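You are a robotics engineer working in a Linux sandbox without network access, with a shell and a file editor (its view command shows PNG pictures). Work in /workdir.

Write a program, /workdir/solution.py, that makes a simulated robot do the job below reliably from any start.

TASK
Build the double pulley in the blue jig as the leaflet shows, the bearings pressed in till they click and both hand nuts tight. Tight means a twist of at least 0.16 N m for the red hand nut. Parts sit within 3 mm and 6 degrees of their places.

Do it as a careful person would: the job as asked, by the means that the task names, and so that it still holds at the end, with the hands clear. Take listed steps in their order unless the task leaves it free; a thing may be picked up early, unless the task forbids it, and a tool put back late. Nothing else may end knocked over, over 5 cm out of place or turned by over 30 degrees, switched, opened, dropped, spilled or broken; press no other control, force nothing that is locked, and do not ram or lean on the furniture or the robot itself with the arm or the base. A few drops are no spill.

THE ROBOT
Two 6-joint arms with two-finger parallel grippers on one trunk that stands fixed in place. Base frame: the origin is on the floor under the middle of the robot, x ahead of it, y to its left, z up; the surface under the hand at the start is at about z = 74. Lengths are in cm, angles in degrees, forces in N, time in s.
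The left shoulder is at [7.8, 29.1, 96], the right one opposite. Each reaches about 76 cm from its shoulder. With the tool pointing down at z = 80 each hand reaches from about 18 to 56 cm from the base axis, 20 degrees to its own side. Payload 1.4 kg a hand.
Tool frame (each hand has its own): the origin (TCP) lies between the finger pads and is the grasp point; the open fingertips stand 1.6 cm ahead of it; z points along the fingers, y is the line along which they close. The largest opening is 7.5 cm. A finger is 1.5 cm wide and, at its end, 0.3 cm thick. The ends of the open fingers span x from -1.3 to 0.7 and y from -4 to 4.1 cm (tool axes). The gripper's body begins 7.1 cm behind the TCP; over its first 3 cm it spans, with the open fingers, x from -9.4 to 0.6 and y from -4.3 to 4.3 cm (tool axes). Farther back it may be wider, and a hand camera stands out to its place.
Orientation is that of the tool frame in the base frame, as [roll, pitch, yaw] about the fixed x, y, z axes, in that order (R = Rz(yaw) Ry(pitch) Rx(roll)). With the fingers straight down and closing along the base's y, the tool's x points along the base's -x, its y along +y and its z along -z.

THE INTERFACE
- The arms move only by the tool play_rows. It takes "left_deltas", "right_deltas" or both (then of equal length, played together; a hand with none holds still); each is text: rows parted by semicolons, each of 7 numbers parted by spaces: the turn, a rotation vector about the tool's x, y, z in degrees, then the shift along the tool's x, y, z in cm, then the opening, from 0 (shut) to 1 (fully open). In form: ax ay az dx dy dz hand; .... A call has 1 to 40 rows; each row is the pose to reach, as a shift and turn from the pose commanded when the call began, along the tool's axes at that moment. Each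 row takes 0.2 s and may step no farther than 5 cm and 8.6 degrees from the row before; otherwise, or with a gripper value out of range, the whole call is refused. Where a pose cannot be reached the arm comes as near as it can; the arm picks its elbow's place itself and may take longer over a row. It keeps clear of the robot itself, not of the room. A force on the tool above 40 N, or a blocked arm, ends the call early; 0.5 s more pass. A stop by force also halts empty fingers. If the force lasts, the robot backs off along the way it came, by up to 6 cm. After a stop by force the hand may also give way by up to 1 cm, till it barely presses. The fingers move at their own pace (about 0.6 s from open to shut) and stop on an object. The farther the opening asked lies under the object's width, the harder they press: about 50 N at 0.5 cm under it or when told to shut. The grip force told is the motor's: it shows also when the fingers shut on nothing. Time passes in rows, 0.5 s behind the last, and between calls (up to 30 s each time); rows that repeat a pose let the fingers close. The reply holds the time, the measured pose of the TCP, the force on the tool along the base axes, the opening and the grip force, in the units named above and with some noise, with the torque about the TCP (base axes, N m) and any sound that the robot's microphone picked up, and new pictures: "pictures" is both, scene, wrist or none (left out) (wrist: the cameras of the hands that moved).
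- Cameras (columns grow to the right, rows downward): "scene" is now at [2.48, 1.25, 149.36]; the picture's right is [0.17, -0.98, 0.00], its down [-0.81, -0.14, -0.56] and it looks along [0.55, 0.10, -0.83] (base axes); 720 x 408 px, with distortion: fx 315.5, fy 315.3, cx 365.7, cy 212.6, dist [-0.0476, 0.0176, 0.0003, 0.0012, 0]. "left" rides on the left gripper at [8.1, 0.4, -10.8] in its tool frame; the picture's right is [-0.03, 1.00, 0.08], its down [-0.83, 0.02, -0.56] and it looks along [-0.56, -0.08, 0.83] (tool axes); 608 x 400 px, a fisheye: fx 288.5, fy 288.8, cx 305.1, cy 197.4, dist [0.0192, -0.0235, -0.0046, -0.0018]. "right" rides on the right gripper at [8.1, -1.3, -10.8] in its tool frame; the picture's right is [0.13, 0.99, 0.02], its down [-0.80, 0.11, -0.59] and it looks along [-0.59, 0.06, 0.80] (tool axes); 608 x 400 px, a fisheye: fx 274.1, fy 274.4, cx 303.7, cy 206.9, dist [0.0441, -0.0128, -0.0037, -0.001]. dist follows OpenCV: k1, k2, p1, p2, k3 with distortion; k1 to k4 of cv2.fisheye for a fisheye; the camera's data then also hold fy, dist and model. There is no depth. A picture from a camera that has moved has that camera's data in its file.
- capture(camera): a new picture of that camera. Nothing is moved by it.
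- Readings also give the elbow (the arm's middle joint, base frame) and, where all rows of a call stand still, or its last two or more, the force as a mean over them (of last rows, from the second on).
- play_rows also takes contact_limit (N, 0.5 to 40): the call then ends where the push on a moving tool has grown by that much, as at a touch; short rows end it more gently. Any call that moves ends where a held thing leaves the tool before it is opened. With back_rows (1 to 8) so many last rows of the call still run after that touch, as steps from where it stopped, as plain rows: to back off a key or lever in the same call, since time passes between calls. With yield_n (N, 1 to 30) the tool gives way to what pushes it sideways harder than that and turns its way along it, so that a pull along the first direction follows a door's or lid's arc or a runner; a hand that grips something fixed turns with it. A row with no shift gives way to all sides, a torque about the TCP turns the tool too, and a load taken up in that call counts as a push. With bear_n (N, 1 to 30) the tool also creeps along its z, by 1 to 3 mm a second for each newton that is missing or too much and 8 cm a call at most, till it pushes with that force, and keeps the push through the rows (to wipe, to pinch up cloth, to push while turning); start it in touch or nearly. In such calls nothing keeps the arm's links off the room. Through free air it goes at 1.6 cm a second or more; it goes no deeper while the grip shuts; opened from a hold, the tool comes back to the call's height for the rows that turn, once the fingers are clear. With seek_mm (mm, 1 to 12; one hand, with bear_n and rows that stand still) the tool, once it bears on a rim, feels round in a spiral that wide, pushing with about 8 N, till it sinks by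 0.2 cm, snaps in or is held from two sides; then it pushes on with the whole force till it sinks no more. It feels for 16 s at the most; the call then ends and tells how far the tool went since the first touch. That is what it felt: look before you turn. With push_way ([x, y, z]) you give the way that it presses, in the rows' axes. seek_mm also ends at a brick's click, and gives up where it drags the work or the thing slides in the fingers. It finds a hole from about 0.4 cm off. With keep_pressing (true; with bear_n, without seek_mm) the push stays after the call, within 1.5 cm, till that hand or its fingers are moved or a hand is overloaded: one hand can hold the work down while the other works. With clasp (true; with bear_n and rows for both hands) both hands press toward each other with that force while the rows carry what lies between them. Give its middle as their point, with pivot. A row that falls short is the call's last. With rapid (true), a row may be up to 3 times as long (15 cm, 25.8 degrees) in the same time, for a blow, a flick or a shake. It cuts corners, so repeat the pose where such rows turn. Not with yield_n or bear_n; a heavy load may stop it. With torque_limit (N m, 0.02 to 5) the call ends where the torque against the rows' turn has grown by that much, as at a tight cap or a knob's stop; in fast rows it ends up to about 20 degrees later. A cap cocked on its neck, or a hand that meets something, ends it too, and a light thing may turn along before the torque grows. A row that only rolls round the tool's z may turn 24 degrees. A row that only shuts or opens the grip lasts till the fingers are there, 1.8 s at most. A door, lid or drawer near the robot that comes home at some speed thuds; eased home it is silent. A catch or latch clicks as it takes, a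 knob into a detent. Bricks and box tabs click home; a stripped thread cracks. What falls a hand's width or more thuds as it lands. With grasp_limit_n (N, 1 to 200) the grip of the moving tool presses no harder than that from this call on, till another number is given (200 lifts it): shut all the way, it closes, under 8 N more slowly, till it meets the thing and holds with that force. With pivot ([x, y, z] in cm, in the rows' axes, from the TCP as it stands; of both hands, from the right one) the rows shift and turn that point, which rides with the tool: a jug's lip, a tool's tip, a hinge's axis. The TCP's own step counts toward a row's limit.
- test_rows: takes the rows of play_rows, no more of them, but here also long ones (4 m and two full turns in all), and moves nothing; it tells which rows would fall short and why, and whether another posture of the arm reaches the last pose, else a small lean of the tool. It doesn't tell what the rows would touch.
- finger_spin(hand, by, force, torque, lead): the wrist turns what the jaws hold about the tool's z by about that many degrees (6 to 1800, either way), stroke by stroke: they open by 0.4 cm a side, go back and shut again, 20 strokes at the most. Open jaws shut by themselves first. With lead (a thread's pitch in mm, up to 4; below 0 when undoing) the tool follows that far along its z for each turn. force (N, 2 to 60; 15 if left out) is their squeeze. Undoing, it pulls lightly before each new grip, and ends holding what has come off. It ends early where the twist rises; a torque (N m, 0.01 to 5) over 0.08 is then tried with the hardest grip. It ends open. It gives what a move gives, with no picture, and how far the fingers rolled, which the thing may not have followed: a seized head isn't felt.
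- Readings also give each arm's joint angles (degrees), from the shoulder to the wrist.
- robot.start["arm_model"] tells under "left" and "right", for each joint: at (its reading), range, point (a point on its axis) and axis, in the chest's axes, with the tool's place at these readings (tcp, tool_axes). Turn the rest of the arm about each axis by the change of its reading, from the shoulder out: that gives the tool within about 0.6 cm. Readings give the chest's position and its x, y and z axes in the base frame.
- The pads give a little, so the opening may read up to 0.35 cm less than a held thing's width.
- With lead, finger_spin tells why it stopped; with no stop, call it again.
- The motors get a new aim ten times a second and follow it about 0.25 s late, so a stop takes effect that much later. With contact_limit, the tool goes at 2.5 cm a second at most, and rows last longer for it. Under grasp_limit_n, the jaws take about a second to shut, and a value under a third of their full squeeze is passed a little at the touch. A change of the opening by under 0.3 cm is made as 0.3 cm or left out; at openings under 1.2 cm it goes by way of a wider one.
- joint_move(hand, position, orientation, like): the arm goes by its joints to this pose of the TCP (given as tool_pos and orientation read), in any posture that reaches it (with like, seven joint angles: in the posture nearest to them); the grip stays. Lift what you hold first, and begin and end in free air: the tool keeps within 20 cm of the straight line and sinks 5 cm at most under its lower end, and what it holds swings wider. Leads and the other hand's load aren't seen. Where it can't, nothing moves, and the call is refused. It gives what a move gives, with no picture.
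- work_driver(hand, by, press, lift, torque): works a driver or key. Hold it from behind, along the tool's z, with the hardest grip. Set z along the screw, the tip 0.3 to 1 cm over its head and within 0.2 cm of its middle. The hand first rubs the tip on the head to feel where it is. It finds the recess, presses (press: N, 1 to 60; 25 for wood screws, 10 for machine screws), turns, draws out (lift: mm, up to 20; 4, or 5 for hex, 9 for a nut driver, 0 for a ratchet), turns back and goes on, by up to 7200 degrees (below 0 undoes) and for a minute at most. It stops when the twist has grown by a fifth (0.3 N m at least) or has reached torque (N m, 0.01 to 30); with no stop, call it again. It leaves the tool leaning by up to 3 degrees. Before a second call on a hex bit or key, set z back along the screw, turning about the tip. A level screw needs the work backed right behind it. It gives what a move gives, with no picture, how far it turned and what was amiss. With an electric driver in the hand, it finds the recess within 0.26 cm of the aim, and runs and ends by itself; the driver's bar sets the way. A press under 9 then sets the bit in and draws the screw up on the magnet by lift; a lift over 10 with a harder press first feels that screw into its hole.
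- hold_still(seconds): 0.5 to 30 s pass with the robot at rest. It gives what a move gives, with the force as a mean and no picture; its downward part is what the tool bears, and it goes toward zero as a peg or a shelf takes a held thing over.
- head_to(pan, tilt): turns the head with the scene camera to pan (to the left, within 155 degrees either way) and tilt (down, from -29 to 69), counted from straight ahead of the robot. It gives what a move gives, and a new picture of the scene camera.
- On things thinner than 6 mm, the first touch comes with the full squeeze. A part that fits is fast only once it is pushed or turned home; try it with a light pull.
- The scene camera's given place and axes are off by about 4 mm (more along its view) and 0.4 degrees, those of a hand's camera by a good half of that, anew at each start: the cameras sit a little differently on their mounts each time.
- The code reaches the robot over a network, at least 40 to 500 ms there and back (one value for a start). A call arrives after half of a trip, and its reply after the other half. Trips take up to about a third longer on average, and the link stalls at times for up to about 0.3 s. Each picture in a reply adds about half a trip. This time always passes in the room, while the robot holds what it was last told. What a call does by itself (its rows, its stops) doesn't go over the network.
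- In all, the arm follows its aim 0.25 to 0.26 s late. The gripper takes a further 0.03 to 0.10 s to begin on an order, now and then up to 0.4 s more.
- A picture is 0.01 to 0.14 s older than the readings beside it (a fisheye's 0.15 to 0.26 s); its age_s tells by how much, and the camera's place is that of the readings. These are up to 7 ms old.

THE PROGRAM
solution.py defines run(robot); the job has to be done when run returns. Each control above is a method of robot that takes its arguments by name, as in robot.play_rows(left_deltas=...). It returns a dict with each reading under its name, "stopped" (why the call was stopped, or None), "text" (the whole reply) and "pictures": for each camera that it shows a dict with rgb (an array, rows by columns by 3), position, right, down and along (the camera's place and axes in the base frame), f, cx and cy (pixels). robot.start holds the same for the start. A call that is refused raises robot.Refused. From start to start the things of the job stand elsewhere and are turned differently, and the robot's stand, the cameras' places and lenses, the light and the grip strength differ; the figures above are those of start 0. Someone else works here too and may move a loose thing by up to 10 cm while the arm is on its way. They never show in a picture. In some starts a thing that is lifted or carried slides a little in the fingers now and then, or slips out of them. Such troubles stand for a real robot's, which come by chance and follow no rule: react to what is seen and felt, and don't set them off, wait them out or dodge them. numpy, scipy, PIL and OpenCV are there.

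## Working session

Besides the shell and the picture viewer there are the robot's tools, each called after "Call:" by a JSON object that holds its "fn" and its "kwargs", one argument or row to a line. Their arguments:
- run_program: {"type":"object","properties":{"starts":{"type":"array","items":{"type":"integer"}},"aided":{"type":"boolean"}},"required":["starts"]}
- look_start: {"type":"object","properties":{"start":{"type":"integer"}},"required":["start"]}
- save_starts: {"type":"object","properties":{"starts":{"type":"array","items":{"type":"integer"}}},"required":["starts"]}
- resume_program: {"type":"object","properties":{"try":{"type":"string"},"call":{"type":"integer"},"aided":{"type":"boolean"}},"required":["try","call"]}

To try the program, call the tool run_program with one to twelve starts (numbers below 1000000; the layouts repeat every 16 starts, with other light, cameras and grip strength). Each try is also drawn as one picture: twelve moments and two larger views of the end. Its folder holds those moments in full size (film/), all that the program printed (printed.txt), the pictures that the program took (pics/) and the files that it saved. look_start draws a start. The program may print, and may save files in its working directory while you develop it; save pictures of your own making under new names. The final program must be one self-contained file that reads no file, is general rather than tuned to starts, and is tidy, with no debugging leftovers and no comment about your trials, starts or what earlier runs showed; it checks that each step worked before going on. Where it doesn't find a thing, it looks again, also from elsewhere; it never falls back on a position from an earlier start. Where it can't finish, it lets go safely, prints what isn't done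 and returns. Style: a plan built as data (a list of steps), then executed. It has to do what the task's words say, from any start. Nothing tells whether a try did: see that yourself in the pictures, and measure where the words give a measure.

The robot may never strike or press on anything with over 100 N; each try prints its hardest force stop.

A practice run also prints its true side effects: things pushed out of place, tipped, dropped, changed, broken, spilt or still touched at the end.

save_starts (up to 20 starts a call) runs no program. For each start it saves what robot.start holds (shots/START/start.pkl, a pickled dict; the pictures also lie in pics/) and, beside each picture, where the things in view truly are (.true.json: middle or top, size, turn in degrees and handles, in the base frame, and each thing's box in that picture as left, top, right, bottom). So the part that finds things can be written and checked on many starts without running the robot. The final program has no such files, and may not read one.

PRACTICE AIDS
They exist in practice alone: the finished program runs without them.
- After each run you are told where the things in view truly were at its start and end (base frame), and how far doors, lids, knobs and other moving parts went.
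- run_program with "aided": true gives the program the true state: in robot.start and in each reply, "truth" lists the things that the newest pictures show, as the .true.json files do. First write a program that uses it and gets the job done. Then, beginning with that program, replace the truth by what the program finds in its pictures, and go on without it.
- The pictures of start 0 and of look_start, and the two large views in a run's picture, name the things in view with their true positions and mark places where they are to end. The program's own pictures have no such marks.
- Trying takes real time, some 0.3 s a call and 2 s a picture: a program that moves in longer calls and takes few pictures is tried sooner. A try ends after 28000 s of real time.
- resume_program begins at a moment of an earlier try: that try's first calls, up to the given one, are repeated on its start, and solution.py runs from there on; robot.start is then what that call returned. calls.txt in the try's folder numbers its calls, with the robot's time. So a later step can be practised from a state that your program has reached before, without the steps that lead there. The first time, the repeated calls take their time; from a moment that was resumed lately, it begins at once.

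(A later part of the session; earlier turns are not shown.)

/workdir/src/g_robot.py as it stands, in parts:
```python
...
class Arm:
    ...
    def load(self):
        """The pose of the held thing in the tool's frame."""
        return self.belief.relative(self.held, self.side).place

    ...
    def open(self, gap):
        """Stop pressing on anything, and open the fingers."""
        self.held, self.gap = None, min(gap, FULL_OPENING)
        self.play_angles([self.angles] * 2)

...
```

```bash
cd /workdir && cat src/i_search.py src/j_workplace.py src/k_planner.py dev/trace.py dev/sub.py
```

```text
# --------------------------------------------------------------------------------------
# Searching a picture for things whose place is not known.
# --------------------------------------------------------------------------------------

CELL = 0.25
GROUND = np.stack(np.meshgrid(np.arange(10, 96, CELL), np.arange(-85, 75, CELL), 0, indexing="ij"), axis=-1)[:, :, 0]
BEFORE_ROBOT = (np.abs(GROUND[..., :2] - [52, -5]) < [18, 45]).all(axis=-1)


def blurred(image, width):
    return cv2.GaussianBlur(np.asarray(image, np.float32), (0, 0), width / CELL)


def depth_in(mask):
    """How far each cell lies inside a region of the ground."""
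    return CELL * cv2.distanceTransform(mask.astype(np.uint8), cv2.DIST_L2, 5)


def cells(points):
    index = np.round((points[..., :2] - GROUND[0, 0, :2]) / CELL).astype(int)
    return tuple(np.moveaxis(np.clip(index, 0, np.array(GROUND.shape[:2]) - 1), -1, 0))


def ramp(values, zero, one):
    return np.clip((values - zero) / (one - zero), 0, 1)


def stencils(kind, yaw):
    """Weights for the mean over a kind's footprint, and for that over a ring around it."""
    outline = kind.outline @ turn(Z, yaw)[:2, :2].T / CELL
    half = int(np.abs(outline).max() + 3 / CELL)
    inside = cv2.fillPoly(np.zeros((2 * half + 1,) * 2, np.uint8), [np.int32(16 * (outline[:, ::-1] + half))], 1, shift=4)
    ring = np.abs(depth_in(inside == 0) - 0.9 - 0.35 * kind.waist) < 0.4
    return np.float32(inside / inside.sum()), np.float32(ring / ring.sum())


class Chart:
    """A picture laid out flat on the table top, with its colours measured against the bare table's."""

    def __init__(self, view, area):
        self.view, self.belief, self.area, self.eye = view, view.belief, area, view.eye().place
        points = apply(inverse(self.eye), GROUND + self.belief.table * Z)
        pixels, self.rays = view.picture.project(points), unit(points)
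        self.shown = view.picture.contains(pixels) & (points[..., 2] > 0) & (self.rays @ self.eye[2, :3] < -0.35)
        self.hide(view.solids([thing for thing in self.belief.things if not thing.missing]) + view.gripper())
        colours = np.log(view.picture.colours(pixels) + 15)
        red, green, blue = np.moveaxis(colours - self.table_colours(colours), -1, 0)
        light, red, yellow = (red + green + blue) / 3, red - green, green - blue
        tint = np.hypot(red, yellow)
        self.bare = (blurred(tint, 0.3) < 0.05) & (np.abs(light + 0.17) < 0.25) & self.shown
        steel = ramp(red - yellow + 0.2 * np.maximum(light, 0), 0.04, 0.09) * ramp(tint, 0.35, 0.25) * ramp(light, -0.9, -0.7)
        self.cues = {
            JIG: ramp(-red - yellow, 0.15, 0.4),
            WHEEL: ramp(light, -0.2, -0.45) * ramp(tint, 0.35, 0.25),
            NUT: ramp(red - 0.3 * yellow, 0.25, 0.6),
            GUARD: ramp(red, 0.15, 0.35) * ramp(yellow, 0.0, 0.15),
            PLATE: steel,
            COVER: steel,
            BUSH: ramp(yellow, 0.06, 0.2) * ramp(red - yellow, 0.15, 0.0),
            BEARING: ramp(red, 0.03, 0.15) * ramp(blurred(red - yellow, 0.6), -0.02, 0.03),
            SPACER: ramp(np.maximum(light + red - yellow, np.abs(light - blurred(light, 1))), 0.04, 0.15) * ramp(tint, 0.3, 0.15),
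        }

    def table_colours(self, colours):
        """The colour that bare table has, or would have, in each cell: that of the large even patches near by."""
        changes = np.linalg.norm(np.gradient(blurred(colours, 0.3), axis=(0, 1)), axis=(0, 3))
        even = self.shown & (changes < 3.5 * np.percentile(np.r_[changes[self.shown & self.area], 0], 30))
        count, patches = cv2.connectedComponents(cv2.erode(np.uint8(even), None), connectivity=4)
        within = np.bincount(patches[self.area & (patches > 0)], minlength=count)
        plain = (within == within.max()) | (within > np.maximum(100 / CELL ** 2, 0.6 * np.bincount(patches.ravel())))
        sums = np.dstack([colours, np.ones(patches.shape)]) * plain[patches, None]
        sums = blurred(sums, 3.0) + 0.01 * sums.mean(axis=(0, 1))
        return sums[..., :3] / sums[..., 3:]

    def covered(self, solids):
        return (cast(solids, self.rays.reshape(-1, 3))[1] >= 0).reshape(self.shown.shape)

    def hide(self, solids):
        self.shown &= depth_in(~self.covered(solids)) > 0.3

    def table_top(self, fringe):
        """The bare table and what lies on it, without the floor or anything large, nor the fringe of these."""
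        strange = ~self.bare & self.shown
        large = depth_in(depth_in(strange) < 7) < 7.5
        for _ in range(int(fringe / CELL)):
            large |= strange & (depth_in(~large) < 1.5 * CELL)
        _, regions = cv2.connectedComponents(np.uint8(~large & (depth_in(~self.bare) < 12)))
        return regions == 1 + np.bincount(regions[self.area & self.bare], minlength=2)[1:].argmax()

    def against(self, kind):
        """What speaks against a kind when it shows around it: its own colour, or for small parts anything at all."""
        return np.float32(self.shown * np.maximum(self.cues[kind], 1.3 * ~self.bare * (kind.reach < 1.5)))

    def spots(self, kind):
        """The few poses on the table at which the colours suit a kind best."""
        yaws, cue = np.arange(0, kind.period or 1, 10), np.float32(self.cues[kind] * self.shown)
        scores = np.array([cv2.filter2D(cue, -1, footprint) - 0.7 * cv2.filter2D(self.against(kind), -1, ring)
                           for footprint, ring in (stencils(kind, yaw) for yaw in yaws)])
        best = blurred(scores.max(axis=0), 0.1 + 0.15 * kind.waist ** 2) * self.area
        eye = self.eye[:3, 3] - self.belief.table * Z
        for _ in range(4):
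            cell = np.unravel_index(best.argmax(), best.shape)
            if best[cell] < 0.2:
                return
            position = GROUND[cell] + (eye - GROUND[cell]) * (kind.raised + kind.waist) / eye[2] - kind.waist * Z
            for yaw in [yaws[scores[(..., *cell)].argmax()]] if kind.reach > 5 else yaws[::2]:
                yield pose(position, turn(Z, yaw))
            best[np.linalg.norm(GROUND - GROUND[cell], axis=-1) < 1 + min(kind.reach, 3)] = 0

    def merit(self, thing, spot):
        """How well a thing, fitted near a spot, explains the edges and the colours there."""
        with self.belief.supposing():
            self.belief.lay(thing, spot)
            self.view.track(thing)
            away = depth_in(~self.covered(self.view.solids([thing])))
        inside, ring, sighting = away == 0, np.abs(away - 0.8) < 0.4, self.view.seen[thing]
        colours = ((self.cues[thing.kind] * self.shown * self.area)[inside].sum() / (1 + (0.3 + 0.7 * self.shown)[inside].sum())
                   - self.against(thing.kind)[ring].sum() / (1 + self.shown[ring].sum()))
        edges = (sighting.quality * sighting.count + 0.4 * 30) / (sighting.count + 30) if sighting else 0.3
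        return min(colours, 0.65) + edges

    def find(self, thing):
        """Put a missing thing where it shows best, if it shows well enough anywhere."""
        spots = list(self.spots(thing.kind))
        merits = [self.merit(thing, spot) for spot in spots]
        self.view.seen[thing] = None
        if spots and max(merits) > (0.85 if thing.kind.faint and thing.kind.reach < 2 else 1.05):
            self.belief.lay(thing, spots[np.argmax(merits)])
            self.view.track(thing)
            self.hide(self.view.solids([thing]))
            thing.missing = False

    def find_missing(self):
        for kind in self.cues:
            for thing in self.belief.things:
                if thing.kind is kind and thing.missing:
                    self.find(thing)


# --------------------------------------------------------------------------------------
# The workplace: what lies where, and the looking around that keeps this up to date.
# --------------------------------------------------------------------------------------

PARTS = [PLATE, GUARD, COVER] + 2 * [BUSH, WHEEL, BEARING, SPACER, NUT]


class Workplace:
    def __init__(self, body):
        self.body, self.belief = body, body.belief
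        self.jig, self.parts = self.belief.add(JIG), [self.belief.add(kind) for kind in PARTS]
        self.area = BEFORE_ROBOT  # the cells where parts may lie
        self.to_leaflet = None  # for each cell, how far it lies before the leaflet's foot
        self.rest = None  # the pose of the rest on which the drilled plate waits

    def loose(self, kind=None):
        return [thing for thing in self.parts if thing.carrier is None and kind in (None, thing.kind)]

    def overview(self, pan):
        for arm in self.body.arms.values():
            arm.park()
        self.body.call("head_to", pan=pan, tilt=58)
        return View(self.body, "scene")

    def outlook(self, side, bearing, radius):
        """A view from a hand's camera, from high up."""
        position = (SHOULDERS[side] + turn(Z, bearing) @ X * radius) * [1, 1, 0] + (self.belief.table + 22) * Z
        self.body.use(side).travel(pose(position, tool_axes(bearing, 15)), FULL_OPENING)
        return View(self.body, side)

    def survey(self):
        """Find the jig, the table's edges and the parts, and learn how each arm misreads itself."""
        for pan in (0, -25, 25):
            if self.jig.missing:
                self.chart_table(Chart(self.overview(pan), BEFORE_ROBOT))
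        if self.jig.missing:
            raise Setback("the jig is nowhere to be seen")
        for side, shoulder in SHOULDERS.items():
            bearing = heading(self.belief.place(self.jig)[:3, 3] - shoulder)
            self.outlook(side, bearing, 30).align()
            view = self.outlook(side, bearing + shoulder[1], 34)
            view.track_all()
            self.review(view, afresh=(BEARING, SPACER))

    def chart_table(self, chart):
        chart.find(self.jig)
        if self.jig.missing:
            return
        jig = self.belief.relative(self.jig, None).place
        along, behind, _ = np.moveaxis(apply(inverse(jig), GROUND) * np.sign(jig[0, 1]), -1, 0)
        chart.area = chart.table_top(fringe=0) & (np.hypot(along, behind) < 55) & (np.abs(GROUND[..., 1]) < 72)
        chart.find_missing()
        top = chart.table_top(fringe=5)
        leaflet = ~top & (behind > 8) & (np.abs(along) < 32)
        self.area, self.to_leaflet = top & (np.hypot(along, behind) < 62), depth_in(~leaflet) - depth_in(leaflet)

    def review(self, view, afresh=()):
        """Search a picture for the loose things that are not where they were, and for all of some kinds."""
        for thing in self.loose():
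            if view.shows(thing) or view.seen.get(thing) and view.seen[thing].count > 30:
                thing.missing = thing.kind in afresh or not view.shows(thing)
        if any(thing.missing for thing in self.parts):
            Chart(view, self.area).find_missing()
        for cover in self.loose(COVER):
            if not cover.missing and self.belief.relative(cover, None).place[2, 3] > 0.7:
                self.rest = self.belief.relative(cover, None).place

    def lookouts(self, near):
        """Views in which to search: first of the place where a thing was last, then of everywhere."""
        if near is not None:
            side = min(SHOULDERS, key=lambda side: np.linalg.norm(near - SHOULDERS[side]))
            offset = near - SHOULDERS[side]
            for back in (20, 12):
                yield self.outlook(side, heading(offset), max(np.hypot(*offset[:2]) - back, 22))
        yield self.overview(heading(self.belief.place(self.jig)[:3, 3]))
        for side, radius, bearing in itertools.product(SHOULDERS, (24, 40), (-50, -20, 10, 40)):
            yield self.outlook(side, bearing * np.sign(SHOULDERS[side][1]), radius)

    def hunt(self, thing):
        near = None if thing.local is None else self.belief.place(thing)[:3, 3]
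        thing.local = None
        for view in self.lookouts(near):
            view.track_all()
            self.review(view, afresh=(BEARING, SPACER))
            if any(not other.missing for other in self.loose(thing.kind)):
                return
        raise Setback(f"no {thing.kind.name} is to be seen")

    def supply(self, kind):
        """The loose things of a kind whose place is known; if there is none, one is searched for."""
        if all(thing.missing for thing in self.loose(kind)):
            self.hunt(self.loose(kind)[0])
        return [thing for thing in self.loose(kind) if not thing.missing]


# --------------------------------------------------------------------------------------
# Choosing an arm and a hold. Every choice has a cost, and the cheapest is taken.
# --------------------------------------------------------------------------------------

UNFIT = 60.0  # from this cost on, a choice is not to be tried
PITCHES = np.arange(0, 51, 5)


@dataclass(eq=False)
class Grip:
    """A way to take a part: with the fingertips so far above its foot, at a spot of this width."""
    low: float
    width: float
    gap: float
    yaws: tuple = (0,)
    rolls: tuple = (0,)
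    along: float = 0.0
    surcharge: float = 0.0

    def hold(self, scale, yaw, pitch, roll=0.0):
        """The tool's pose in the part's frame."""
        axes = turn(Z, yaw) @ turn(X, roll) @ tool_axes(0, pitch)
        height = self.low * scale - ((FINGERTIPS - PINCH) @ axes[2]).min() - self.width / 2 * abs(axes[2, 1])
        return pose([self.along * scale, 0, height] - axes @ PINCH, axes)


GRIPS = {
    PLATE: [Grip(2.6, 0.9, 4.0, yaws=tuple(range(0, 360, 15)), along=STUD)],
    GUARD: [Grip(2.7, 1.35, 3.5, yaws=(90,)), Grip(2.7, 4.15, 6.0, surcharge=1)],
    BUSH: [Grip(0.93, 1.62, 3.5)],
    WHEEL: [Grip(0.4, 6.9, FULL_OPENING)],
    BEARING: [Grip(0.3, 2.45, 4.0)],
    SPACER: [Grip(0.3, 1.78, 3.5)],
    COVER: [Grip(0.0, 4.32, 5.7, rolls=(-8, 0, 8)), Grip(0.0, 4.4, 6.2, yaws=(-15, 15), rolls=(-10, 0, 10), surcharge=10)],
    NUT: [Grip(1.13, 3.9, 6.0)],
}


def hand_spheres(gap):
    """Spheres that fill the fingers, the gripper, the wrist and the camera, as rows of centre and radius."""
    rows = [[8.4, 0, -11.4, 2.3], [-4.4, 0, -16.6, 4.5], [-4.4, 0, -24, 5]]
    rows += [[x, 3.0 * side, -9.8, 3.0] for x in (-6.5, -2.3) for side in BOTH]
    for z, count in ((1.45, 2), (0.8, 3), (0, 3), (-1, 4), (-2, 4), (-3.2, 4), (-5, 5)):
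        radius = np.interp(z, FINGER_FRONT[4:, 1], FINGER_FRONT[4:, 0]) / 2
        front = np.interp(z, FINGER_PAD[3:, 1], FINGER_PAD[3:, 0])
        rows += [[x, side * (gap / 2 + radius), z, radius]
                 for x in np.linspace(front + radius, FINGER_PAD[0, 0] - radius, count) for side in BOTH]
    return np.array(rows)


@dataclass
class Block:
    """An obstacle: a box around a pose, with its upright edges rounded."""
    place: np.ndarray
    half: np.ndarray
    corner: float = 0.0

    def distance(self, points):
        beyond = np.abs(apply(inverse(self.place), points)) - self.half + [self.corner, self.corner, 0]
        aside = np.linalg.norm(np.maximum(beyond[..., :2], 0), axis=-1) + np.minimum(beyond[..., :2].max(axis=-1), 0)
        both = np.stack([aside - self.corner, beyond[..., 2]])
        return np.linalg.norm(np.maximum(both, 0), axis=0) + np.minimum(both.max(axis=0), 0)


ROBOT_SHELF = Block(pose([0, 0, 85]), np.array([15, 42, 15]))


@dataclass
class Carry:
    """How to bring a thing to a pose with one hand."""
    cost: float
    thing: Thing
    side: str
    grip: Grip
    hold: np.ndarray
    goal: np.ndarray


class Planner:
    """Rates tool poses in the workplace as it is now, or with the finished pulley in the jig."""

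    def __init__(self, workplace, finished=False):
        self.workplace, self.belief, self.rated = workplace, workplace.belief, {}
        self.blocks, scale = [ROBOT_SHELF], self.belief.scale
        for thing in self.belief.known():
            for prism in thing.kind.prisms if thing.carrier not in SHOULDERS else []:
                half = np.r_[np.ptp(prism.loops[0], axis=0), prism.high - prism.low] / 2 * scale
                corner = half[:2].min() * (len(prism.loops[0]) > 16)
                self.blocks.append(Block(self.belief.place(thing) @ pose(prism.centre * scale), half, corner))
        if workplace.rest is not None:
            self.blocks.append(Block(self.belief.place(None) @ workplace.rest @ pose(-0.9 * Z), np.array([5.5, 4, 0.4]), 3))
        if finished:
            self.blocks.append(Block(self.belief.place(workplace.jig) @ pose(4.7 * Z), np.array([8.1, 3.5, 4.7]), 3.5))

    def awkwardness(self, side, tools):
        """The cost of the arm's posture at tool poses: near its joints' ends, or stretched."""
        angles = self.belief.angles_for(side, tools)
        margin = joint_margin(angles)
        return (np.maximum(14 - margin, 0) ** 2 / 25 + np.maximum(58 - angles[:, 2], 0) ** 2 / 120
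                + np.maximum(38 - angles[:, 2], 0) ** 2 / 4 + (angles[:, 5] / 90) ** 2 + UNFIT * (margin < 1.5))

    def crowding(self, tools, gap):
        """The cost of what the hand comes near at tool poses."""
        spheres = hand_spheres(gap)
        centres, radii = spheres[:, :3] @ tools[:, :3, :3].transpose(0, 2, 1) + tools[:, None, :3, 3], spheres[:, 3]
        heights = centres[..., 2] - self.belief.table
        distances = [0.87 * self.workplace.to_leaflet[cells(centres)] + 0.45 * heights, heights + 9 * (radii < 2)]
        distances += [block.distance(centres) for block in self.blocks if block.distance(tools[0, :3, 3]) < 22]
        wanted = np.clip(radii, 0.7, 1.5)
        lacks = np.array([np.maximum(1 - (distance - radii) / wanted, 0).max(axis=1) for distance in distances])
        return (2 * lacks ** 2 + 40 * np.maximum(lacks - 1, 0)).sum(axis=0)

    def costs(self, side, tools, gap, lift):
        """The cost of working at tool poses and of rising from them by so much."""
        flat = tools.reshape(-1, 4, 4)
        costs = np.maximum(self.awkwardness(side, flat), self.awkwardness(side, pose(lift * Z) @ flat))
        pitch, roll = np.degrees(np.arcsin([-flat[:, 2, 0], flat[:, 2, 1]]))
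        costs += ((pitch - 15) / 20) ** 2 + (roll / 8) ** 2
        if (costs < UNFIT).any():
            costs[costs < UNFIT] += self.crowding(flat[costs < UNFIT], gap)
        return costs.reshape(tools.shape[:-2])

    def rate(self, side, kind, grip, place):
        """All holds of a grip, and their costs with the part at a pose. Holds in a column are alike for the part."""
        key = side, grip, place.tobytes()
        if key not in self.rated:
            holds = [grip.hold(self.belief.scale, *angles) for angles in itertools.product(grip.yaws, PITCHES, grip.rolls)]
            holds = np.array([pose(axes=turn(Z, angle)) @ holds for angle in np.arange(0, 360, kind.period or 15)])
            in_jig = np.linalg.norm((place - self.belief.place(self.workplace.jig))[:2, 3]) < 6
            costs = self.costs(side, place @ holds, grip.gap, lift=7 if in_jig else 2.5)
            self.rated[key] = holds, costs * (2 if in_jig else 1) + grip.surcharge / 2
        return self.rated[key]

    def carry(self, thing, start, goal):
        """The best way to bring a thing from one pose to another with one hand."""
        options = []
        for side, grip in itertools.product(SHOULDERS, GRIPS[thing.kind]):
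            (holds, taking), (_, leaving) = (self.rate(side, thing.kind, grip, place) for place in (start, goal))
            totals = taking.min(axis=0) + leaving.min(axis=0)
            first, last = (holds[costs[:, totals.argmin()].argmin(), totals.argmin()] for costs in (taking, leaving))
            options.append(Carry(totals.min(), thing, side, grip, first, goal @ last @ inverse(first)))
        return min(options, key=lambda option: option.cost)

    def free_places(self, kind):
        """Poses on the bare table, spread over the arms' reach, with room for a part and the fingers."""
        points = GROUND[::6, ::6] + (self.belief.table + 0.5) * Z
        room = np.min([depth_in(self.workplace.area)[::6, ::6], *(block.distance(points) for block in self.blocks)], axis=0)
        merit = np.minimum(room - kind.reach, 4) - np.linalg.norm((points[..., :2] - [38, 0]) / [15, 30], axis=-1)
        merit[room < kind.reach + 1] = -np.inf
        for _ in range(10):
            point = points[np.unravel_index(merit.argmax(), merit.shape)]
            for yaw in np.arange(0, kind.period or 1, 30) if np.isfinite(merit.max()) else []:
                yield pose(point - 0.5 * Z, turn(Z, yaw))
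            merit[np.linalg.norm(points - point, axis=-1) < 7] = -np.inf

    def relay(self, thing, goal, later):
        """The best first leg of a way that leads by a place on the table; `later` rates taking it up again."""
        options = [Carry(np.inf, thing, None, None, None, None)]
        for place in later.free_places(thing.kind):
            options.append(self.carry(thing, self.belief.place(thing), place))
            options[-1].cost += max(self.carry(thing, place, goal).cost, later.carry(thing, place, place).cost / 2)
            options[-1].cost += 4 + 5 * thing.kind.raised
        return min(options, key=lambda option: option.cost)

    def sweep(self, place, grip, span):
        """The cost, arm, pitch and first yaw with which a hand best goes clockwise round a part by a span."""
        options, yaws = [], np.arange(-180, 180, 12)
        for side, pitch in itertools.product(SHOULDERS, (5, 10, 15, 20, 25, 30)):
            holds = np.array([grip.hold(self.belief.scale, yaw, pitch) for yaw in yaws])
            costs = self.costs(side, pose(place[:3, 3]) @ holds, grip.gap, lift=1)
            worst = np.max([np.roll(costs, shift) for shift in range(span // 12 + 1)], axis=0)
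            options.append((worst.min(), side, pitch, yaws[worst.argmin()]))
        return min(options)




# ---- dev tracing ----
import pickle,time,sys,functools,os
np.set_printoptions(legacy='1.25',linewidth=220,formatter={'float':lambda v:f'{v:.2f}'})
class Rec:
    def __init__(s,robot): s.r=robot; s.start=robot.start; s.Refused=robot.Refused; s.log=[]; s.n=0; s.views={}
    def __getattr__(s,name):
        def f(**kw):
            try: r=getattr(s.r,name)(**kw)
            except s.Refused as e: s.log.append((name,kw,str(e))); raise
            s.n+=1; s.log.append((name,kw,{**r,'pictures':{c:{k:v for k,v in p.items() if k!='rgb'} for c,p in (r.get('pictures') or {}).items()}}))
            extra=[l for l in r['text'].split('\n') if not l.startswith(('left_','right_','left joints','right joints','clock','chest','head pan','taken','played'))]
            if extra or r.get('stopped'): T('   >>',name,r.get('stopped'),extra)
            return r
        return f
REC=None; TF=None
def T(*a): print(REC.n,*a,file=TF,flush=True)
def nm(t): return t.kind.name.split()[0][:4]+str(t.unknowns.start//6-11)
def _wrap(cls,name,before=None,after=None):
    old=getattr(cls,name)
    @functools.wraps(old)
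    def f(self,*a,**k):
        if before: before(self,*a,**k)
        r=old(self,*a,**k)
        if after: after(r,self,*a,**k)
        return r
    setattr(cls,name,f)
def _keep(v): REC.views[REC.n]=(v.camera,[(t.kind.name,v.solids([t])[0][1],v.seen.get(t) and v.seen[t].quality) for t in v.belief.known()],v.arm and (inverse(v.eye().place)@v.arm.place,v.arm.opening,v.belief.scale))
TN={PLATE:'studded side plate',GUARD:'orange cable guard',COVER:'drilled side plate',BUSH:'brass bush',WHEEL:'black pulley wheel',SPACER:'white spacer',BEARING:'ball bearing',NUT:'red hand nut'}
def _true(b,t):
    c=apply(b.place(t),[0,0,t.kind.height/2*b.scale]); ts=[u for u in REC.log[-1][2].get('truth',[]) if u['name']==TN.get(t.kind)]
    if not ts: return ''
    u=min(ts,key=lambda u:np.linalg.norm(c-u['centre'])); d=c-u['centre']
    return f"TRUE d[{d[0]:.1f} {d[1]:.1f} {d[2]:.1f}] t{u.get('tilt')}"
def _follow(r,v,t,*a,**k):
    _keep(v); b=v.belief; s=v.seen.get(t); f=sys._getframe(2); who=[]
    while f and len(who)<1:
        if not f.f_code.co_name.startswith(('watch','f')) or f.f_code.co_name in('fit',): who.append(f.f_code.co_name)
        f=f.f_back
    base=FIT.base; P=b.relative(t,base if t is not base else FIT.workplace.jig).place; H=b.relative(t,v.camera).place; A=v.arm.place; d=apply(A,PINCH)-b.place(t)[:3,3]; fw=unit(np.cross(A[:3,1],Z))
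    T(f"  {who[0][:8]:8s} {v.camera[0]} {nm(t)}",f"q{s.quality:.2f}/{s.surprise:.1f}/{s.count}" if s else 'UNSEEN','' if v.shows(t) else 'NO',f"base{P[:3,3]/b.scale} y{heading(P[:3,0]):.1f} t{tilt(P):.1f} pinch{np.array([d@fw,d@A[:3,1],d[2]])} op{v.arm.opening:.2f} F{v.arm.sensed('wrist_force')[2]:.0f}",_true(b,t),*[f'!{nm(o)}:{x.quality:.2f}/{x.surprise:.0f}' for o,x in v.seen.items() if x and o is not t and not v.shows(o) and x.count>30])
_wrap(View,'follow',after=_follow)
_wrap(Workplace,'review',after=lambda r,w,v,*a,**k:(_keep(v),any(t.missing for t in w.parts) and T('  missing',[nm(t) for t in w.parts if t.missing])))
_wrap(Chart,'find',after=lambda r,c,t:t.missing or c.view.camera=='scene' and REC.n<6 or T('  found',nm(t),c.belief.place(t)[:3,3]))
def _take(f,c):
    A=f.belief.place(c.thing)@c.hold; B=c.goal@c.hold
    T(f" take {nm(c.thing)} {c.side} cost {c.cost:.1f} pitch {np.degrees(np.arcsin(-A[2,0])):.0f} roll {np.degrees(np.arcsin(A[2,1])):.0f} at {A[:2,3]} q",f.belief.angles_for(c.side,A).round().astype(int),f"to {B[:2,3]}",f.belief.angles_for(c.side,B).round().astype(int))
_wrap(Fitter,'take',before=_take)
_wrap(Planner,'sweep',after=lambda r,*a:T('  sweep',a[-1],r))
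_wrap(Arm,'orbit',after=lambda r,a,s,x,by,**k:k.get('push') and T(f"  orbit {by:.0f} {r and 'STOP'} M{a.sensed('moment')} F{a.sensed('wrist_force')} op{a.opening}"))
_co=carry_out
def carry_out(fitter,step):
    global FIT; FIT=fitter; T('STEP',step.text,f'cpu {time.process_time():.0f} scale {fitter.belief.scale:.3f}'); return _co(fitter,step)
_wrap(Setback,'__init__',before=lambda s,m:T('SETBACK',m))
_run=run
def run(robot):
    global REC,TF
    REC=Rec(robot); TF=open('trace.txt','w')
    try: _run(REC)
    finally: pickle.dump((REC.log,REC.views,{**robot.start,'pictures':{}}),open('log.pkl','wb'))
def sub(f,a,b,n=1):
    f='/workdir/'+f; s=open(f).read(); assert a in s,(f,a); open(f,'w').write(s.replace(a,b) if n==0 else s.replace(a,b,n))
```

```bash
cd /workdir && ls runs/025_start6 && wc -l runs/025_start6/trace.txt && grep -n "orbit" runs/025_start6/trace.txt | cut -c1-170 | sed -n '1,6p;30,60p'
```

```text
calls.txt
film
film.png
log.pkl
pics
printed.txt
solution.py
trace.txt
737 runs/025_start6/trace.txt
183:348   orbit -30 None M[-0.04 0.03 0.08] F[-4.70 1.70 -0.90] op3.82
197:374   orbit -30 None M[-0.33 0.02 0.05] F[-2.80 -1.30 -0.60] op3.81
204:383   orbit -85 None M[0.01 0.09 0.07] F[-0.80 1.20 0.00] op3.82
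206:389   orbit -144 None M[-0.04 -0.03 0.06] F[0.10 0.80 0.80] op3.81
208:396   orbit -145 None M[-0.05 0.00 0.06] F[-0.50 -0.10 0.30] op3.82
210:402   orbit -144 None M[-0.04 0.07 0.08] F[-2.50 0.20 0.70] op3.81
274:549   orbit -38 STOP M[0.09 0.14 0.09] F[-0.10 0.10 0.40] op3.68
277:555   orbit -38 STOP M[0.04 0.04 0.02] F[0.30 -1.40 -0.10] op3.81
280:561   orbit -38 STOP M[0.02 0.08 0.00] F[-0.30 0.00 0.50] op3.58
283:567   orbit -38 STOP M[0.05 0.05 0.07] F[0.00 -0.50 -0.90] op3.8
286:574   orbit -38 STOP M[0.10 0.10 0.07] F[-0.40 -0.70 0.00] op3.57
289:580   orbit -38 STOP M[0.19 0.13 0.07] F[1.80 -1.70 0.20] op3.79
292:586   orbit -38 STOP M[0.00 0.06 0.06] F[-0.50 -0.30 -1.00] op3.68
295:592   orbit -38 STOP M[0.07 -0.04 -0.01] F[0.00 -0.80 -0.30] op3.81
298:598   orbit -38 STOP M[0.06 0.07 0.04] F[1.20 -0.80 0.50] op3.68
301:604   orbit -38 STOP M[0.06 0.04 0.07] F[0.30 -0.80 1.00] op3.68
304:610   orbit -38 STOP M[0.05 0.06 0.08] F[-0.10 -0.70 -0.20] op3.67
307:616   orbit -38 STOP M[0.10 0.11 0.07] F[0.50 -0.30 -0.10] op3.68
310:622   orbit -38 STOP M[0.06 0.10 0.05] F[0.50 -0.70 0.00] op3.77
313:628   orbit -38 STOP M[0.05 -0.12 -0.01] F[-1.20 -0.90 -0.10] op3.81
316:634   orbit -38 STOP M[0.03 0.01 -0.01] F[0.10 0.00 -0.60] op3.81
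319:640   orbit -38 STOP M[0.01 0.06 0.00] F[1.50 -1.10 0.30] op3.81
322:646   orbit -38 STOP M[0.03 0.02 0.00] F[0.30 -0.40 0.10] op3.81
325:652   orbit -38 STOP M[-0.01 0.09 0.00] F[0.00 -0.50 0.80] op3.81
328:658   orbit -38 STOP M[0.00 0.02 0.02] F[-0.10 0.40 0.30] op3.81
331:664   orbit -38 STOP M[0.04 0.04 0.06] F[-0.20 -1.20 -0.10] op3.81
334:670   orbit -38 STOP M[0.05 0.07 0.08] F[0.10 -0.30 0.40] op3.67
337:676   orbit -38 STOP M[0.04 -0.07 -0.05] F[0.50 0.00 0.00] op3.81
340:682   orbit -38 STOP M[0.08 0.02 -0.02] F[-0.10 -1.60 0.50] op3.8
347:691   orbit -132 STOP M[0.04 -0.03 0.00] F[2.10 -2.40 0.00] op3.81
350:697   orbit -38 STOP M[0.04 0.05 0.01] F[0.00 -1.30 -1.70] op3.82
353:704   orbit -38 STOP M[0.02 0.06 0.08] F[-0.90 0.40 0.60] op3.81
356:711   orbit -38 STOP M[0.06 0.04 0.08] F[0.10 -0.60 -0.40] op3.68
359:717   orbit -38 STOP M[0.07 0.05 0.01] F[0.30 -1.50 -0.20] op3.81
362:723   orbit -38 STOP M[0.01 0.03 0.05] F[0.10 -0.70 0.50] op3.81
365:729   orbit -38 STOP M[0.18 0.15 0.09] F[4.20 -2.60 -0.50] op3.67
368:737   orbit -38 STOP M[0.03 0.07 0.01] F[-0.10 -0.40 0.00] op3.8
```

```bash
cd /workdir && sed -n '200,285p' runs/025_start6/trace.txt | grep -v "tighten  " | cut -c1-230 | sed -n '12,50p'; python - <<'E'
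import pickle
log,_,_=pickle.load(open('runs/025_start6/log.pkl','rb'))
for n in (549,):
    print(log[n-1][2]['text'])
E
```

```text
432   orbit -144 None M[-0.13 -0.04 0.12] F[-4.80 2.60 0.10] op3.81
438   orbit -145 None M[0.09 -0.18 0.06] F[-1.90 0.00 0.60] op3.82
444   orbit -144 None M[0.13 0.16 0.11] F[3.20 -2.00 1.10] op3.82
450   orbit -145 None M[0.01 0.10 0.06] F[-0.20 -1.30 2.30] op3.82
456   orbit -144 None M[-0.04 0.04 0.08] F[-5.50 1.70 1.00] op3.81
462   orbit -144 None M[0.06 -0.06 0.07] F[-3.80 1.10 0.50] op3.82
468   orbit -144 None M[-0.01 -0.03 0.10] F[2.10 -1.90 2.30] op3.82
474   orbit -145 None M[-0.01 -0.06 0.08] F[-0.50 0.00 0.20] op3.82
480    >> play_rows stopped in row 20 (left hand): the torque grew by the amount asked; the commanded pose is now the measured one ['stopped in row 20 (left hand): the torque grew by the amount asked; the commanded pose is now the
480   orbit -144 STOP M[0.03 0.02 -0.12] F[-2.70 2.10 0.50] op3.81
486    >> play_rows stopped in row 36 (left hand): the torque grew by the amount asked; the commanded pose is now the measured one ['stopped in row 36 (left hand): the torque grew by the amount asked; the commanded pose is now the
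486   orbit -38 STOP M[0.11 0.14 0.06] F[0.90 -1.00 0.70] op3.67
492    >> play_rows stopped in row 24 (left hand): the torque grew by the amount asked; the commanded pose is now the measured one ['stopped in row 24 (left hand): the torque grew by the amount asked; the commanded pose is now the
492   orbit -38 STOP M[0.05 0.10 0.06] F[-0.60 -1.40 -0.30] op3.68
498    >> play_rows stopped in row 6 (left hand): the torque grew by the amount asked; the commanded pose is now the measured one ['stopped in row 6 (left hand): the torque grew by the amount asked; the commanded pose is now the m
498   orbit -38 STOP M[0.01 0.00 0.00] F[-1.50 1.70 -0.50] op3.81
504    >> play_rows stopped in row 7 (left hand): the torque grew by the amount asked; the commanded pose is now the measured one ['stopped in row 7 (left hand): the torque grew by the amount asked; the commanded pose is now the m
504   orbit -38 STOP M[0.03 0.06 0.02] F[-0.70 -0.40 -0.20] op3.82
510    >> play_rows stopped in row 25 (left hand): the torque grew by the amount asked; the commanded pose is now the measured one ['stopped in row 25 (left hand): the torque grew by the amount asked; the commanded pose is now the
510   orbit -38 STOP M[0.09 0.10 0.08] F[0.70 -0.70 0.00] op3.68
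516    >> play_rows stopped in row 24 (left hand): the torque grew by the amount asked; the commanded pose is now the measured one ['stopped in row 24 (left hand): the torque grew by the amount asked; the commanded pose is now the
516   orbit -38 STOP M[0.05 0.07 0.02] F[0.30 -1.00 -0.30] op3.68
522    >> play_rows stopped in row 9 (left hand): the torque grew by the amount asked; the commanded pose is now the measured one ['stopped in row 9 (left hand): the torque grew by the amount asked; the commanded pose is now the m
522   orbit -38 STOP M[-0.07 -0.10 -0.08] F[-1.60 0.40 0.40] op3.79
528    >> play_rows stopped in row 9 (left hand): the torque grew by the amount asked; the commanded pose is now the measured one ['stopped in row 9 (left hand): the torque grew by the amount asked; the commanded pose is now the m
528   orbit -38 STOP M[-0.02 0.14 0.03] F[0.30 -0.50 0.00] op3.82
530 SETBACK the hand nut does not get tight
532   sweep 144 (0.7325912253976015, 'left', 15, 48)
532   sweep 72 (0.20130297156459315, 'left', 15, 12)
532   sweep 144 (0.7325912253976015, 'left', 15, 48)
537    >> play_rows stopped in row 3 (left hand): the torque grew by the amount asked; the commanded pose is now the measured one ['stopped in row 3 (left hand): the torque grew by the amount asked; the commanded pose is now the m
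537   orbit -133 STOP M[0.00 -0.16 -0.06] F[-2.30 -0.10 -0.10] op3.83
543    >> play_rows stopped in row 8 (left hand): the torque grew by the amount asked; the commanded pose is now the measured one ['stopped in row 8 (left hand): the torque grew by the amount asked; the commanded pose is now the m
543   orbit -38 STOP M[0.09 0.10 0.05] F[-0.70 -1.60 0.00] op3.82
549    >> play_rows stopped in row 23 (left hand): the torque grew by the amount asked; the commanded pose is now the measured one ['stopped in row 23 (left hand): the torque grew by the amount asked; the commanded pose is now the
549   orbit -38 STOP M[0.09 0.14 0.09] F[-0.10 0.10 0.40] op3.68
555    >> play_rows stopped in row 7 (left hand): the torque grew by the amount asked; the commanded pose is now the measured one ['stopped in row 7 (left hand): the torque grew by the amount asked; the commanded pose is now the m
555   orbit -38 STOP M[0.04 0.04 0.02] F[0.30 -1.40 -0.10] op3.81
561    >> play_rows stopped in row 29 (left hand): the torque grew by the amount asked; the commanded pose is now the measured one ['stopped in row 29 (left hand): the torque grew by the amount asked; the commanded pose is now the
clock: 1425.5
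left_tool_pos: [45.13, 8.39, 83.12]
left_orientation: [-176.7, 16.1, -159.1]
left_wrist_force: [-0.1, 0.1, 0.4]
left_moment: [0.09, 0.14, 0.09]
left_opening: 3.68
left_grasp_force: 49.0
left_joint angles: [28.5, 38.7, 0.0, 86.2, 41.9, 99.9, 47.7]
left_elbow: [22.3, 21.2, 116.61]
right_tool_pos: [22.69, -53.3, 97.86]
right_orientation: [179.1, -4.6, 125.6]
right_wrist_force: [-0.1, 0.7, 0.6]
right_moment: [-0.02, 0.03, 0.0]
right_opening: 7.5
right_grasp_force: 0.1
right_joint angles: [-54.8, 17.1, 0.0, 86.2, 81.3, 89.1, -0.4]
right_elbow: [11.61, -38.0, 121.18]
left joints allow a turn about the tool's z of: [170.0, -70.0]
chest position: [0.01, -0.01, 96.0]
chest axes: [[1.0, 0.0, 0.0], [0.0, 1.0, 0.0], [0.0, 0.0, 1.0]]
head pan, tilt: [0.1, 58.1]
stopped in row 23 (left hand): the torque grew by the amount asked; the commanded pose is now the measured one
```

```bash
cd /workdir && python - <<'E'
import pickle
log,_,_=pickle.load(open('runs/025_start6/log.pkl','rb'))
for n in (470,476,482,488,494,500,506):
    for k in range(n,n+2):
        t=[u for u in log[k-1][2].get('truth',[]) if 'nut' in u['name']]
        if t and log[k-1][0]=='capture': print(k,log[k-1][0],t[0] if t[0]['centre'][2]<t[-1]['centre'][2] else t[-1])
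E
sed -n '200,262p' runs/025_start6/trace.txt | grep "tighten  " | cut -c1-150 | sed -n '1,3p;14,24p'; grep STEP runs/025_start6/trace.txt
```

```text
471 capture {'name': 'red hand nut', 'centre': [45.5, 9.2, 81.4], 'size': [3.8, 4.0, 2.3], 'yaw': 121.0, 'tilt': 0, 'foot_top_z': [80.2, 82.5]}
477 capture {'name': 'red hand nut', 'centre': [45.7, 9.0, 81.3], 'size': [3.8, 4.0, 2.3], 'yaw': -23.0, 'tilt': 0, 'foot_top_z': [80.2, 82.5]}
483 capture {'name': 'red hand nut', 'centre': [45.5, 8.9, 81.3], 'size': [3.8, 4.0, 2.3], 'yaw': -95.0, 'tilt': 0, 'foot_top_z': [80.1, 82.5]}
489 capture {'name': 'red hand nut', 'centre': [45.5, 9.0, 81.3], 'size': [3.8, 4.0, 2.3], 'yaw': -107.0, 'tilt': 0, 'foot_top_z': [80.1, 82.5]}
495 capture {'name': 'red hand nut', 'centre': [45.5, 9.0, 81.3], 'size': [3.8, 4.0, 2.3], 'yaw': -107.0, 'tilt': 0, 'foot_top_z': [80.1, 82.5]}
501 capture {'name': 'red hand nut', 'centre': [45.5, 9.0, 81.3], 'size': [3.8, 4.0, 2.3], 'yaw': -107.0, 'tilt': 0, 'foot_top_z': [80.1, 82.5]}
507 capture {'name': 'red hand nut', 'centre': [45.5, 9.0, 81.3], 'size': [3.8, 4.0, 2.3], 'yaw': -107.0, 'tilt': 0, 'foot_top_z': [80.1, 82.5]}
380   tighten  l hand8 q0.67/2.2/187  base[4.63 -0.04 6.09] y-30.0 t0.8 pinch[-0.05 0.15 4.75] op6.00 F0 TRUE d[-0.0 -0.2 0.1] t0
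386   tighten  l hand8 q0.58/1.9/208  base[4.63 -0.04 6.03] y-114.8 t0.6 pinch[0.05 -0.07 2.13] op6.02 F0 TRUE d[-0.1 0.0 0.1] t0
392   tighten  l hand8 q0.60/2.0/209  base[4.63 -0.04 5.97] y101.8 t0.5 pinch[0.03 -0.11 2.14] op6.01 F1 TRUE d[0.2 0.0 0.1] t0 !guar2:0.37/2
459   tighten  l hand8 q0.57/0.4/210  base[4.62 -0.04 5.29] y-42.1 t0.1 pinch[0.09 -0.20 2.20] op6.01 F0 TRUE d[0.0 -0.2 0.1] t0 !guar2:0.34/2
465   tighten  l hand8 q0.56/0.5/207  base[4.63 -0.04 5.24] y174.0 t0.1 pinch[-0.05 -0.08 2.11] op6.02 F1 TRUE d[0.1 0.2 0.1] t0 !guar2:0.39/2
471   tighten  l hand8 q0.57/0.6/207  base[4.62 -0.03 5.18] y30.2 t0.1 pinch[0.06 -0.04 2.08] op6.02 F0 TRUE d[0.1 -0.2 0.1] t0 !guar2:0.37/1
477   tighten  l hand8 q0.58/0.7/208  base[4.62 -0.03 5.13] y-113.9 t0.1 pinch[0.02 -0.12 2.09] op6.02 F-0 TRUE d[-0.1 0.0 0.1] t0 !guar2:0.38/1
483   tighten  l hand8 q0.60/0.7/208  base[4.62 -0.03 5.10] y173.6 t0.1 pinch[0.04 -0.03 2.08] op6.01 F-0 TRUE d[0.1 0.2 0.1] t0
489   tighten  l hand8 q0.61/1.4/201  base[4.62 0.01 5.06] y162.1 t0.6 pinch[-0.03 0.13 1.81] op5.97 F-0 TRUE d[0.2 0.1 0.1] t0
495   tighten  l hand8 q0.60/1.1/201  base[4.63 0.01 5.07] y162.2 t0.7 pinch[-0.10 0.09 1.81] op5.98 F-1 TRUE d[0.2 0.2 0.1] t0
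501   tighten  l hand8 q0.61/1.4/207  base[4.62 -0.03 5.07] y161.6 t0.6 pinch[-0.03 -0.17 2.03] op6.01 F0 TRUE d[0.1 0.1 0.1] t0
507   tighten  l hand8 q0.61/0.8/216  base[4.62 -0.03 5.08] y161.6 t0.6 pinch[-0.11 0.14 1.72] op6.02 F-1 TRUE d[0.1 0.1 0.1] t0
513   tighten  l hand8 q0.62/1.2/201  base[4.63 -0.01 5.05] y162.8 t0.6 pinch[-0.01 0.09 2.01] op5.98 F-0 TRUE d[0.2 0.2 0.1] t0
519   tighten  l hand8 q0.62/1.2/201  base[4.63 -0.00 5.06] y162.4 t0.9 pinch[-0.06 0.13 1.87] op5.98 F-1 TRUE d[0.2 0.1 0.1] t0
0 STEP find the jig and the parts cpu 0 scale 0.960
14 STEP bring out the parts that lie behind the jig cpu 12 scale 0.964
14 STEP lay the studded plate in the jig cpu 13 scale 0.964
45 STEP stand the guard on its pins cpu 20 scale 0.966
67 STEP put the first bush on cpu 24 scale 0.970
89 STEP put the second bush on cpu 29 scale 0.971
111 STEP put the first wheel on cpu 33 scale 0.970
137 STEP put the second wheel on cpu 39 scale 0.970
168 STEP put the first bearing on cpu 47 scale 0.972
193 STEP put the second bearing on cpu 52 scale 0.972
217 STEP press the first bearing in till it clicks cpu 58 scale 0.973
231 STEP press the second bearing in till it clicks cpu 59 scale 0.973
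248 STEP put the first spacer on cpu 60 scale 0.973
270 STEP put the second spacer on cpu 65 scale 0.973
292 STEP lay the drilled plate on cpu 70 scale 0.973
322 STEP put the first hand nut on cpu 76 scale 0.973
351 STEP put the second hand nut on cpu 82 scale 0.973
377 STEP tighten the first hand nut cpu 87 scale 0.973
1462 STEP take the hands away cpu 194 scale 0.973
```

```bash
cd /workdir && grep -n "STEP" runs/025_start4/trace.txt; awk '$1>=66 && $1<=100' runs/025_start4/trace.txt | cut -c1-175
```

```text
1:0 STEP find the jig and the parts cpu 0 scale 0.960
7:14 STEP bring out the parts that lie behind the jig cpu 13 scale 0.980
8:14 STEP lay the studded plate in the jig cpu 13 scale 0.980
22:38 STEP stand the guard on its pins cpu 19 scale 0.982
35:62 STEP put the first bush on cpu 24 scale 0.985
48:86 STEP put the second bush on cpu 29 scale 0.984
70:119 STEP put the first wheel on cpu 35 scale 0.986
85:147 STEP put the second wheel on cpu 42 scale 0.985
100:175 STEP put the first bearing on cpu 47 scale 0.987
216:400 STEP take the hands away cpu 88 scale 0.985
66   close_in r bush9 q0.67/2.0/168  base[5.05 14.05 -1.98] y-50.3 t0.1 pinch[-0.11 0.09 3.59] op3.50 F-1 TRUE d[-0.4 -0.1 -0.1] t0
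68   close_in r bush9 q0.64/1.1/184  base[5.06 14.07 -1.98] y-49.7 t0.1 pinch[-0.11 -0.00 1.66] op3.50 F0 TRUE d[-0.5 -0.1 -0.1] t0
70   grasp    r bush9 q0.73/2.2/132  base[5.14 13.94 -1.97] y-49.7 t1.2 pinch[-0.03 -0.00 1.76] op1.63 F-1 TRUE d[-0.4 -0.1 -0.2] t0
72   take     r bush9 q0.76/1.1/131  base[5.13 13.94 1.02] y-49.7 t1.7 pinch[-0.04 -0.00 1.75] op1.63 F-1 TRUE d[-0.4 -0.1 -0.2] t0
75   fit      r bush9 q0.74/0.9/131  base[4.84 0.07 9.78] y-59.5 t0.7 pinch[-0.11 0.00 1.74] op1.63 F-1 TRUE d[-0.4 -0.3 -0.2] t2
77   enter    r bush9 q0.66/0.7/131  base[4.55 0.17 6.86] y-60.0 t0.3 pinch[-0.08 0.01 1.74] op1.63 F-0 TRUE d[-0.4 -0.3 -0.2] t1
79   enter    r bush9 q0.70/1.0/131  base[4.51 0.18 6.41] y-59.6 t0.5 pinch[-0.07 0.00 1.75] op1.63 F1 TRUE d[-0.4 -0.3 -0.2] t1
81   enter    r bush9 q0.68/0.5/129  base[4.59 0.05 6.04] y-59.8 t0.2 pinch[-0.07 -0.00 1.74] op1.63 F0 TRUE d[-0.4 -0.3 -0.2] t1
83   slide_do r bush9 q0.65/2.2/113  base[4.59 0.05 0.42] y-59.8 t0.2 pinch[-0.05 -0.02 1.77] op1.63 F-0 TRUE d[-0.4 -0.3 -0.1] t1
86   confirm  r bush9 q0.61/2.2/112  base[4.56 0.10 0.54] y-59.8 t0.6 pinch[-0.03 -0.08 9.66] op3.53 F1 TRUE d[-0.5 -0.3 -0.0] t0
86 STEP put the second bush on cpu 29 scale 0.984
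86  take bush4 right cost 1.6 pitch 25 roll 0 at [60.14 -49.92] q [-20  66  50  36  -1  -3] to [47.09 -42.00] [-16  32 109  11   2   3]
88   take     r bush4 q0.70/1.7/117  base[-4.34 -15.50 -2.04] y-57.1 t0.2 pinch[-0.98 0.16 11.95] op3.53 F-2 TRUE d[-0.5 -0.3 0.5] t0
90   close_in r bush4 q0.02/0.5/175 NO base[-4.34 -15.50 -2.04] y-57.1 t0.2 pinch[-0.03 -0.08 3.77] op3.53 F-0 TRUE d[7.0 5.9 0.5] t0
90 SETBACK the bush does not show between the fingers
93   found bush4 [53.03 -56.23 75.03]
93   found bear11 [41.28 -37.45 75.03]
93   found spac7 [42.49 -20.01 75.03]
93   found spac12 [46.74 -64.58 75.02]
93  take bush4 right cost 0.2 pitch 20 roll 0 at [52.64 -56.01] q [-29  59  63  35   3   6] to [47.15 -42.05] [-16  35 102  20   2   3]
95   take     r bush4 q0.79/1.4/116  base[-13.80 -12.26 -2.01] y-63.1 t0.2 pinch[0.07 0.73 12.70] op3.50 F2 TRUE d[-0.7 -0.4 0.5] t0
97   close_in r bush4 q0.66/1.6/172  base[-13.76 -12.24 -2.01] y-62.8 t0.2 pinch[-0.05 -0.34 3.63] op3.50 F-1 TRUE d[-0.7 -0.3 0.5] t0
99   close_in r bush4 q0.63/0.5/187  base[-13.77 -12.23 -2.00] y-62.5 t0.2 pinch[-0.12 0.03 1.57] op3.50 F0 TRUE d[-0.7 -0.3 0.5] t0
```

```bash
cd /workdir && awk '$1>=175 && $1<=215' runs/025_start4/trace.txt | cut -c1-150; cat dev/pics.py; cat dev/mont.py
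```

```text
175   confirm  r whee5 q0.68/1.8/268  base[-4.58 -0.09 1.19] y-45.2 t1.5 pinch[-0.14 -0.10 9.37] op7.49 F1 TRUE d[-0.4 -0.2 0.5] t0
175 STEP put the first bearing on cpu 47 scale 0.987
175  take bear6 right cost 2.4 pitch 20 roll 0 at [48.83 1.76] q [38 60 64 34 -1 -3] to [51.93 -34.48] [-5 39 90 28  0 -1]
177   take     r bear6 q0.94/1.0/64  base[34.27 22.41 -2.06] y-59.4 t0.2 pinch[0.16 -0.05 12.57] op3.99 F0 TRUE d[-0.2 -0.0 0.5] t0
179   close_in r bear6 q0.75/2.2/95  base[34.30 22.39 -2.06] y-59.5 t0.2 pinch[-0.18 0.14 2.41] op3.99 F0 TRUE d[-0.1 -0.0 0.5] t0
181   close_in r bear6 q0.64/2.6/101  base[34.34 22.36 -2.06] y-59.3 t0.2 pinch[-0.08 0.19 1.29] op3.99 F1 TRUE d[-0.1 -0.0 0.5] t0
183   close_in r bear6 q0.61/3.0/102  base[34.37 22.39 -2.06] y-59.5 t0.2 pinch[0.07 -0.10 1.13] op3.99 F3 TRUE d[-0.1 0.0 0.5] t0
185   grasp    r bear6 q0.57/3.2/101  base[34.46 22.29 -2.07] y-58.7 t0.6 pinch[-0.05 0.03 1.18] op2.39 F1 TRUE d[0.0 0.1 0.5] t0
187   take     r bear6 q0.59/2.0/100  base[34.53 22.25 0.81] y-58.7 t0.4 pinch[-0.07 0.01 1.21] op2.39 F-1 TRUE d[0.1 0.1 0.4] t0
190   fit      r bear6 q0.62/2.4/101  base[4.76 0.21 9.31] y-104.3 t0.7 pinch[-0.10 0.01 1.25] op2.39 F-0 TRUE d[0.0 -0.3 0.2] t1 !bush9:0.29/2
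192   enter    r bear6 q0.60/1.9/97  base[4.46 0.07 6.78] y-105.1 t0.5 pinch[-0.13 0.02 1.29] op2.39 F-1 TRUE d[0.0 -0.3 0.3] t1 !bush9:0.26/1
194   enter    r bear6 q0.59/3.7/93  base[4.43 0.03 6.12] y-104.7 t0.3 pinch[-0.16 -0.04 1.29] op2.39 F1 TRUE d[0.0 -0.4 0.2] t1 !bush9:0.26/2
196   slide_do r bear6 q0.57/3.4/95  base[4.57 -0.07 6.03] y-105.6 t1.0 pinch[-0.23 0.00 1.32] op2.39 F9 TRUE d[0.1 -0.3 0.1] t1
198   slide_do r bear6 q0.58/1.8/97  base[4.61 -0.23 6.02] y-105.0 t1.4 pinch[-0.27 0.01 1.33] op2.39 F14 TRUE d[0.2 -0.3 0.1] t1
200   slide_do r bear6 q0.57/2.0/95  base[4.68 -0.33 5.99] y-105.0 t1.7 pinch[-0.31 0.02 1.33] op2.39 F14 TRUE d[0.2 -0.3 0.1] t1 !bush9:0.22/1
200 SETBACK the bearing sticks on its way down
203   set_down r bear6 q0.73/1.8/98  base[5.32 19.35 9.41] y-87.5 t1.1 pinch[-0.21 0.01 1.34] op2.39 F-0 TRUE d[0.0 0.1 0.3] t2
205   set_down r bear6 q0.72/2.3/95  base[5.47 19.49 -0.99] y-87.0 t0.3 pinch[-0.20 0.03 1.32] op2.39 F0 TRUE d[0.0 0.1 0.2] t1 !jig0:0.38/4
209   set_down r bear6 q0.61/3.6/64  base[5.07 19.76 -1.98] y-86.6 t0.2 pinch[0.25 0.02 12.38] op4.41 F-0 TRUE d[-0.4 -0.1 0.5] t0
209  take bear6 right cost 2.1 pitch 15 roll 0 at [36.05 -23.67] q [ 13  22 132   8   0  -1] to [52.18 -34.47] [-5 43 81 37  1 -1]
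211   take     r bear6 q0.47/3.6/62  base[5.08 19.76 -1.99] y-86.7 t0.2 pinch[-0.01 -0.08 12.22] op4.03 F0 TRUE d[-0.4 -0.1 0.5] t0
213   close_in r bear6 q0.63/3.9/94  base[5.10 19.74 -1.99] y-86.2 t0.2 pinch[-0.08 0.02 2.49] op4.03 F-2 TRUE d[-0.4 -0.1 0.5] t0 !jig0:0.42/4
215   close_in r bear6 q0.75/2.1/101  base[5.09 19.75 -1.99] y-85.6 t0.2 pinch[-0.10 -0.06 0.97] op4.03 F1 TRUE d[-0.4 -0.1 0.5] t0 !jig0:0.38/7
import sys,pickle; sys.path.insert(0,'/workdir/dev')
from mont import mont
L=pickle.load(open(f'/workdir/runs/{sys.argv[1]}/log.pkl','rb'))
items=[(n,list(L[int(n)-1][2]['pictures'].values())[0]['rgb']) for n in sys.argv[2:]]
mont(items,'/workdir/dev/v0.png',cols=3 if len(items)>4 else 2,crop=(64,0,544,400))
import pickle,sys,numpy as np,cv2
from PIL import Image
def mont(items,out,cols=3,crop=None,scale=1):
    ims=[]
    for name,im in items:
        if im.shape[1]==608: im=im[::-1,::-1]
        if crop: im=im[crop[1]:crop[3],crop[0]:crop[2]]
        im=cv2.resize(np.ascontiguousarray(im),None,fx=scale,fy=scale,interpolation=cv2.INTER_CUBIC)
        cv2.putText(im,name,(3,14),0,0.5,(255,255,0),1); ims.append(im)
    H=max(i.shape[0] for i in ims);W=max(i.shape[1] for i in ims)
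    ims=[np.pad(i,((0,H-i.shape[0]),(0,W-i.shape[1]),(0,0))) for i in ims]
    while len(ims)%cols: ims.append(ims[0]*0)
    Image.fromarray(np.vstack([np.hstack(ims[i:i+cols]) for i in range(0,len(ims),cols)])).save(out)
```

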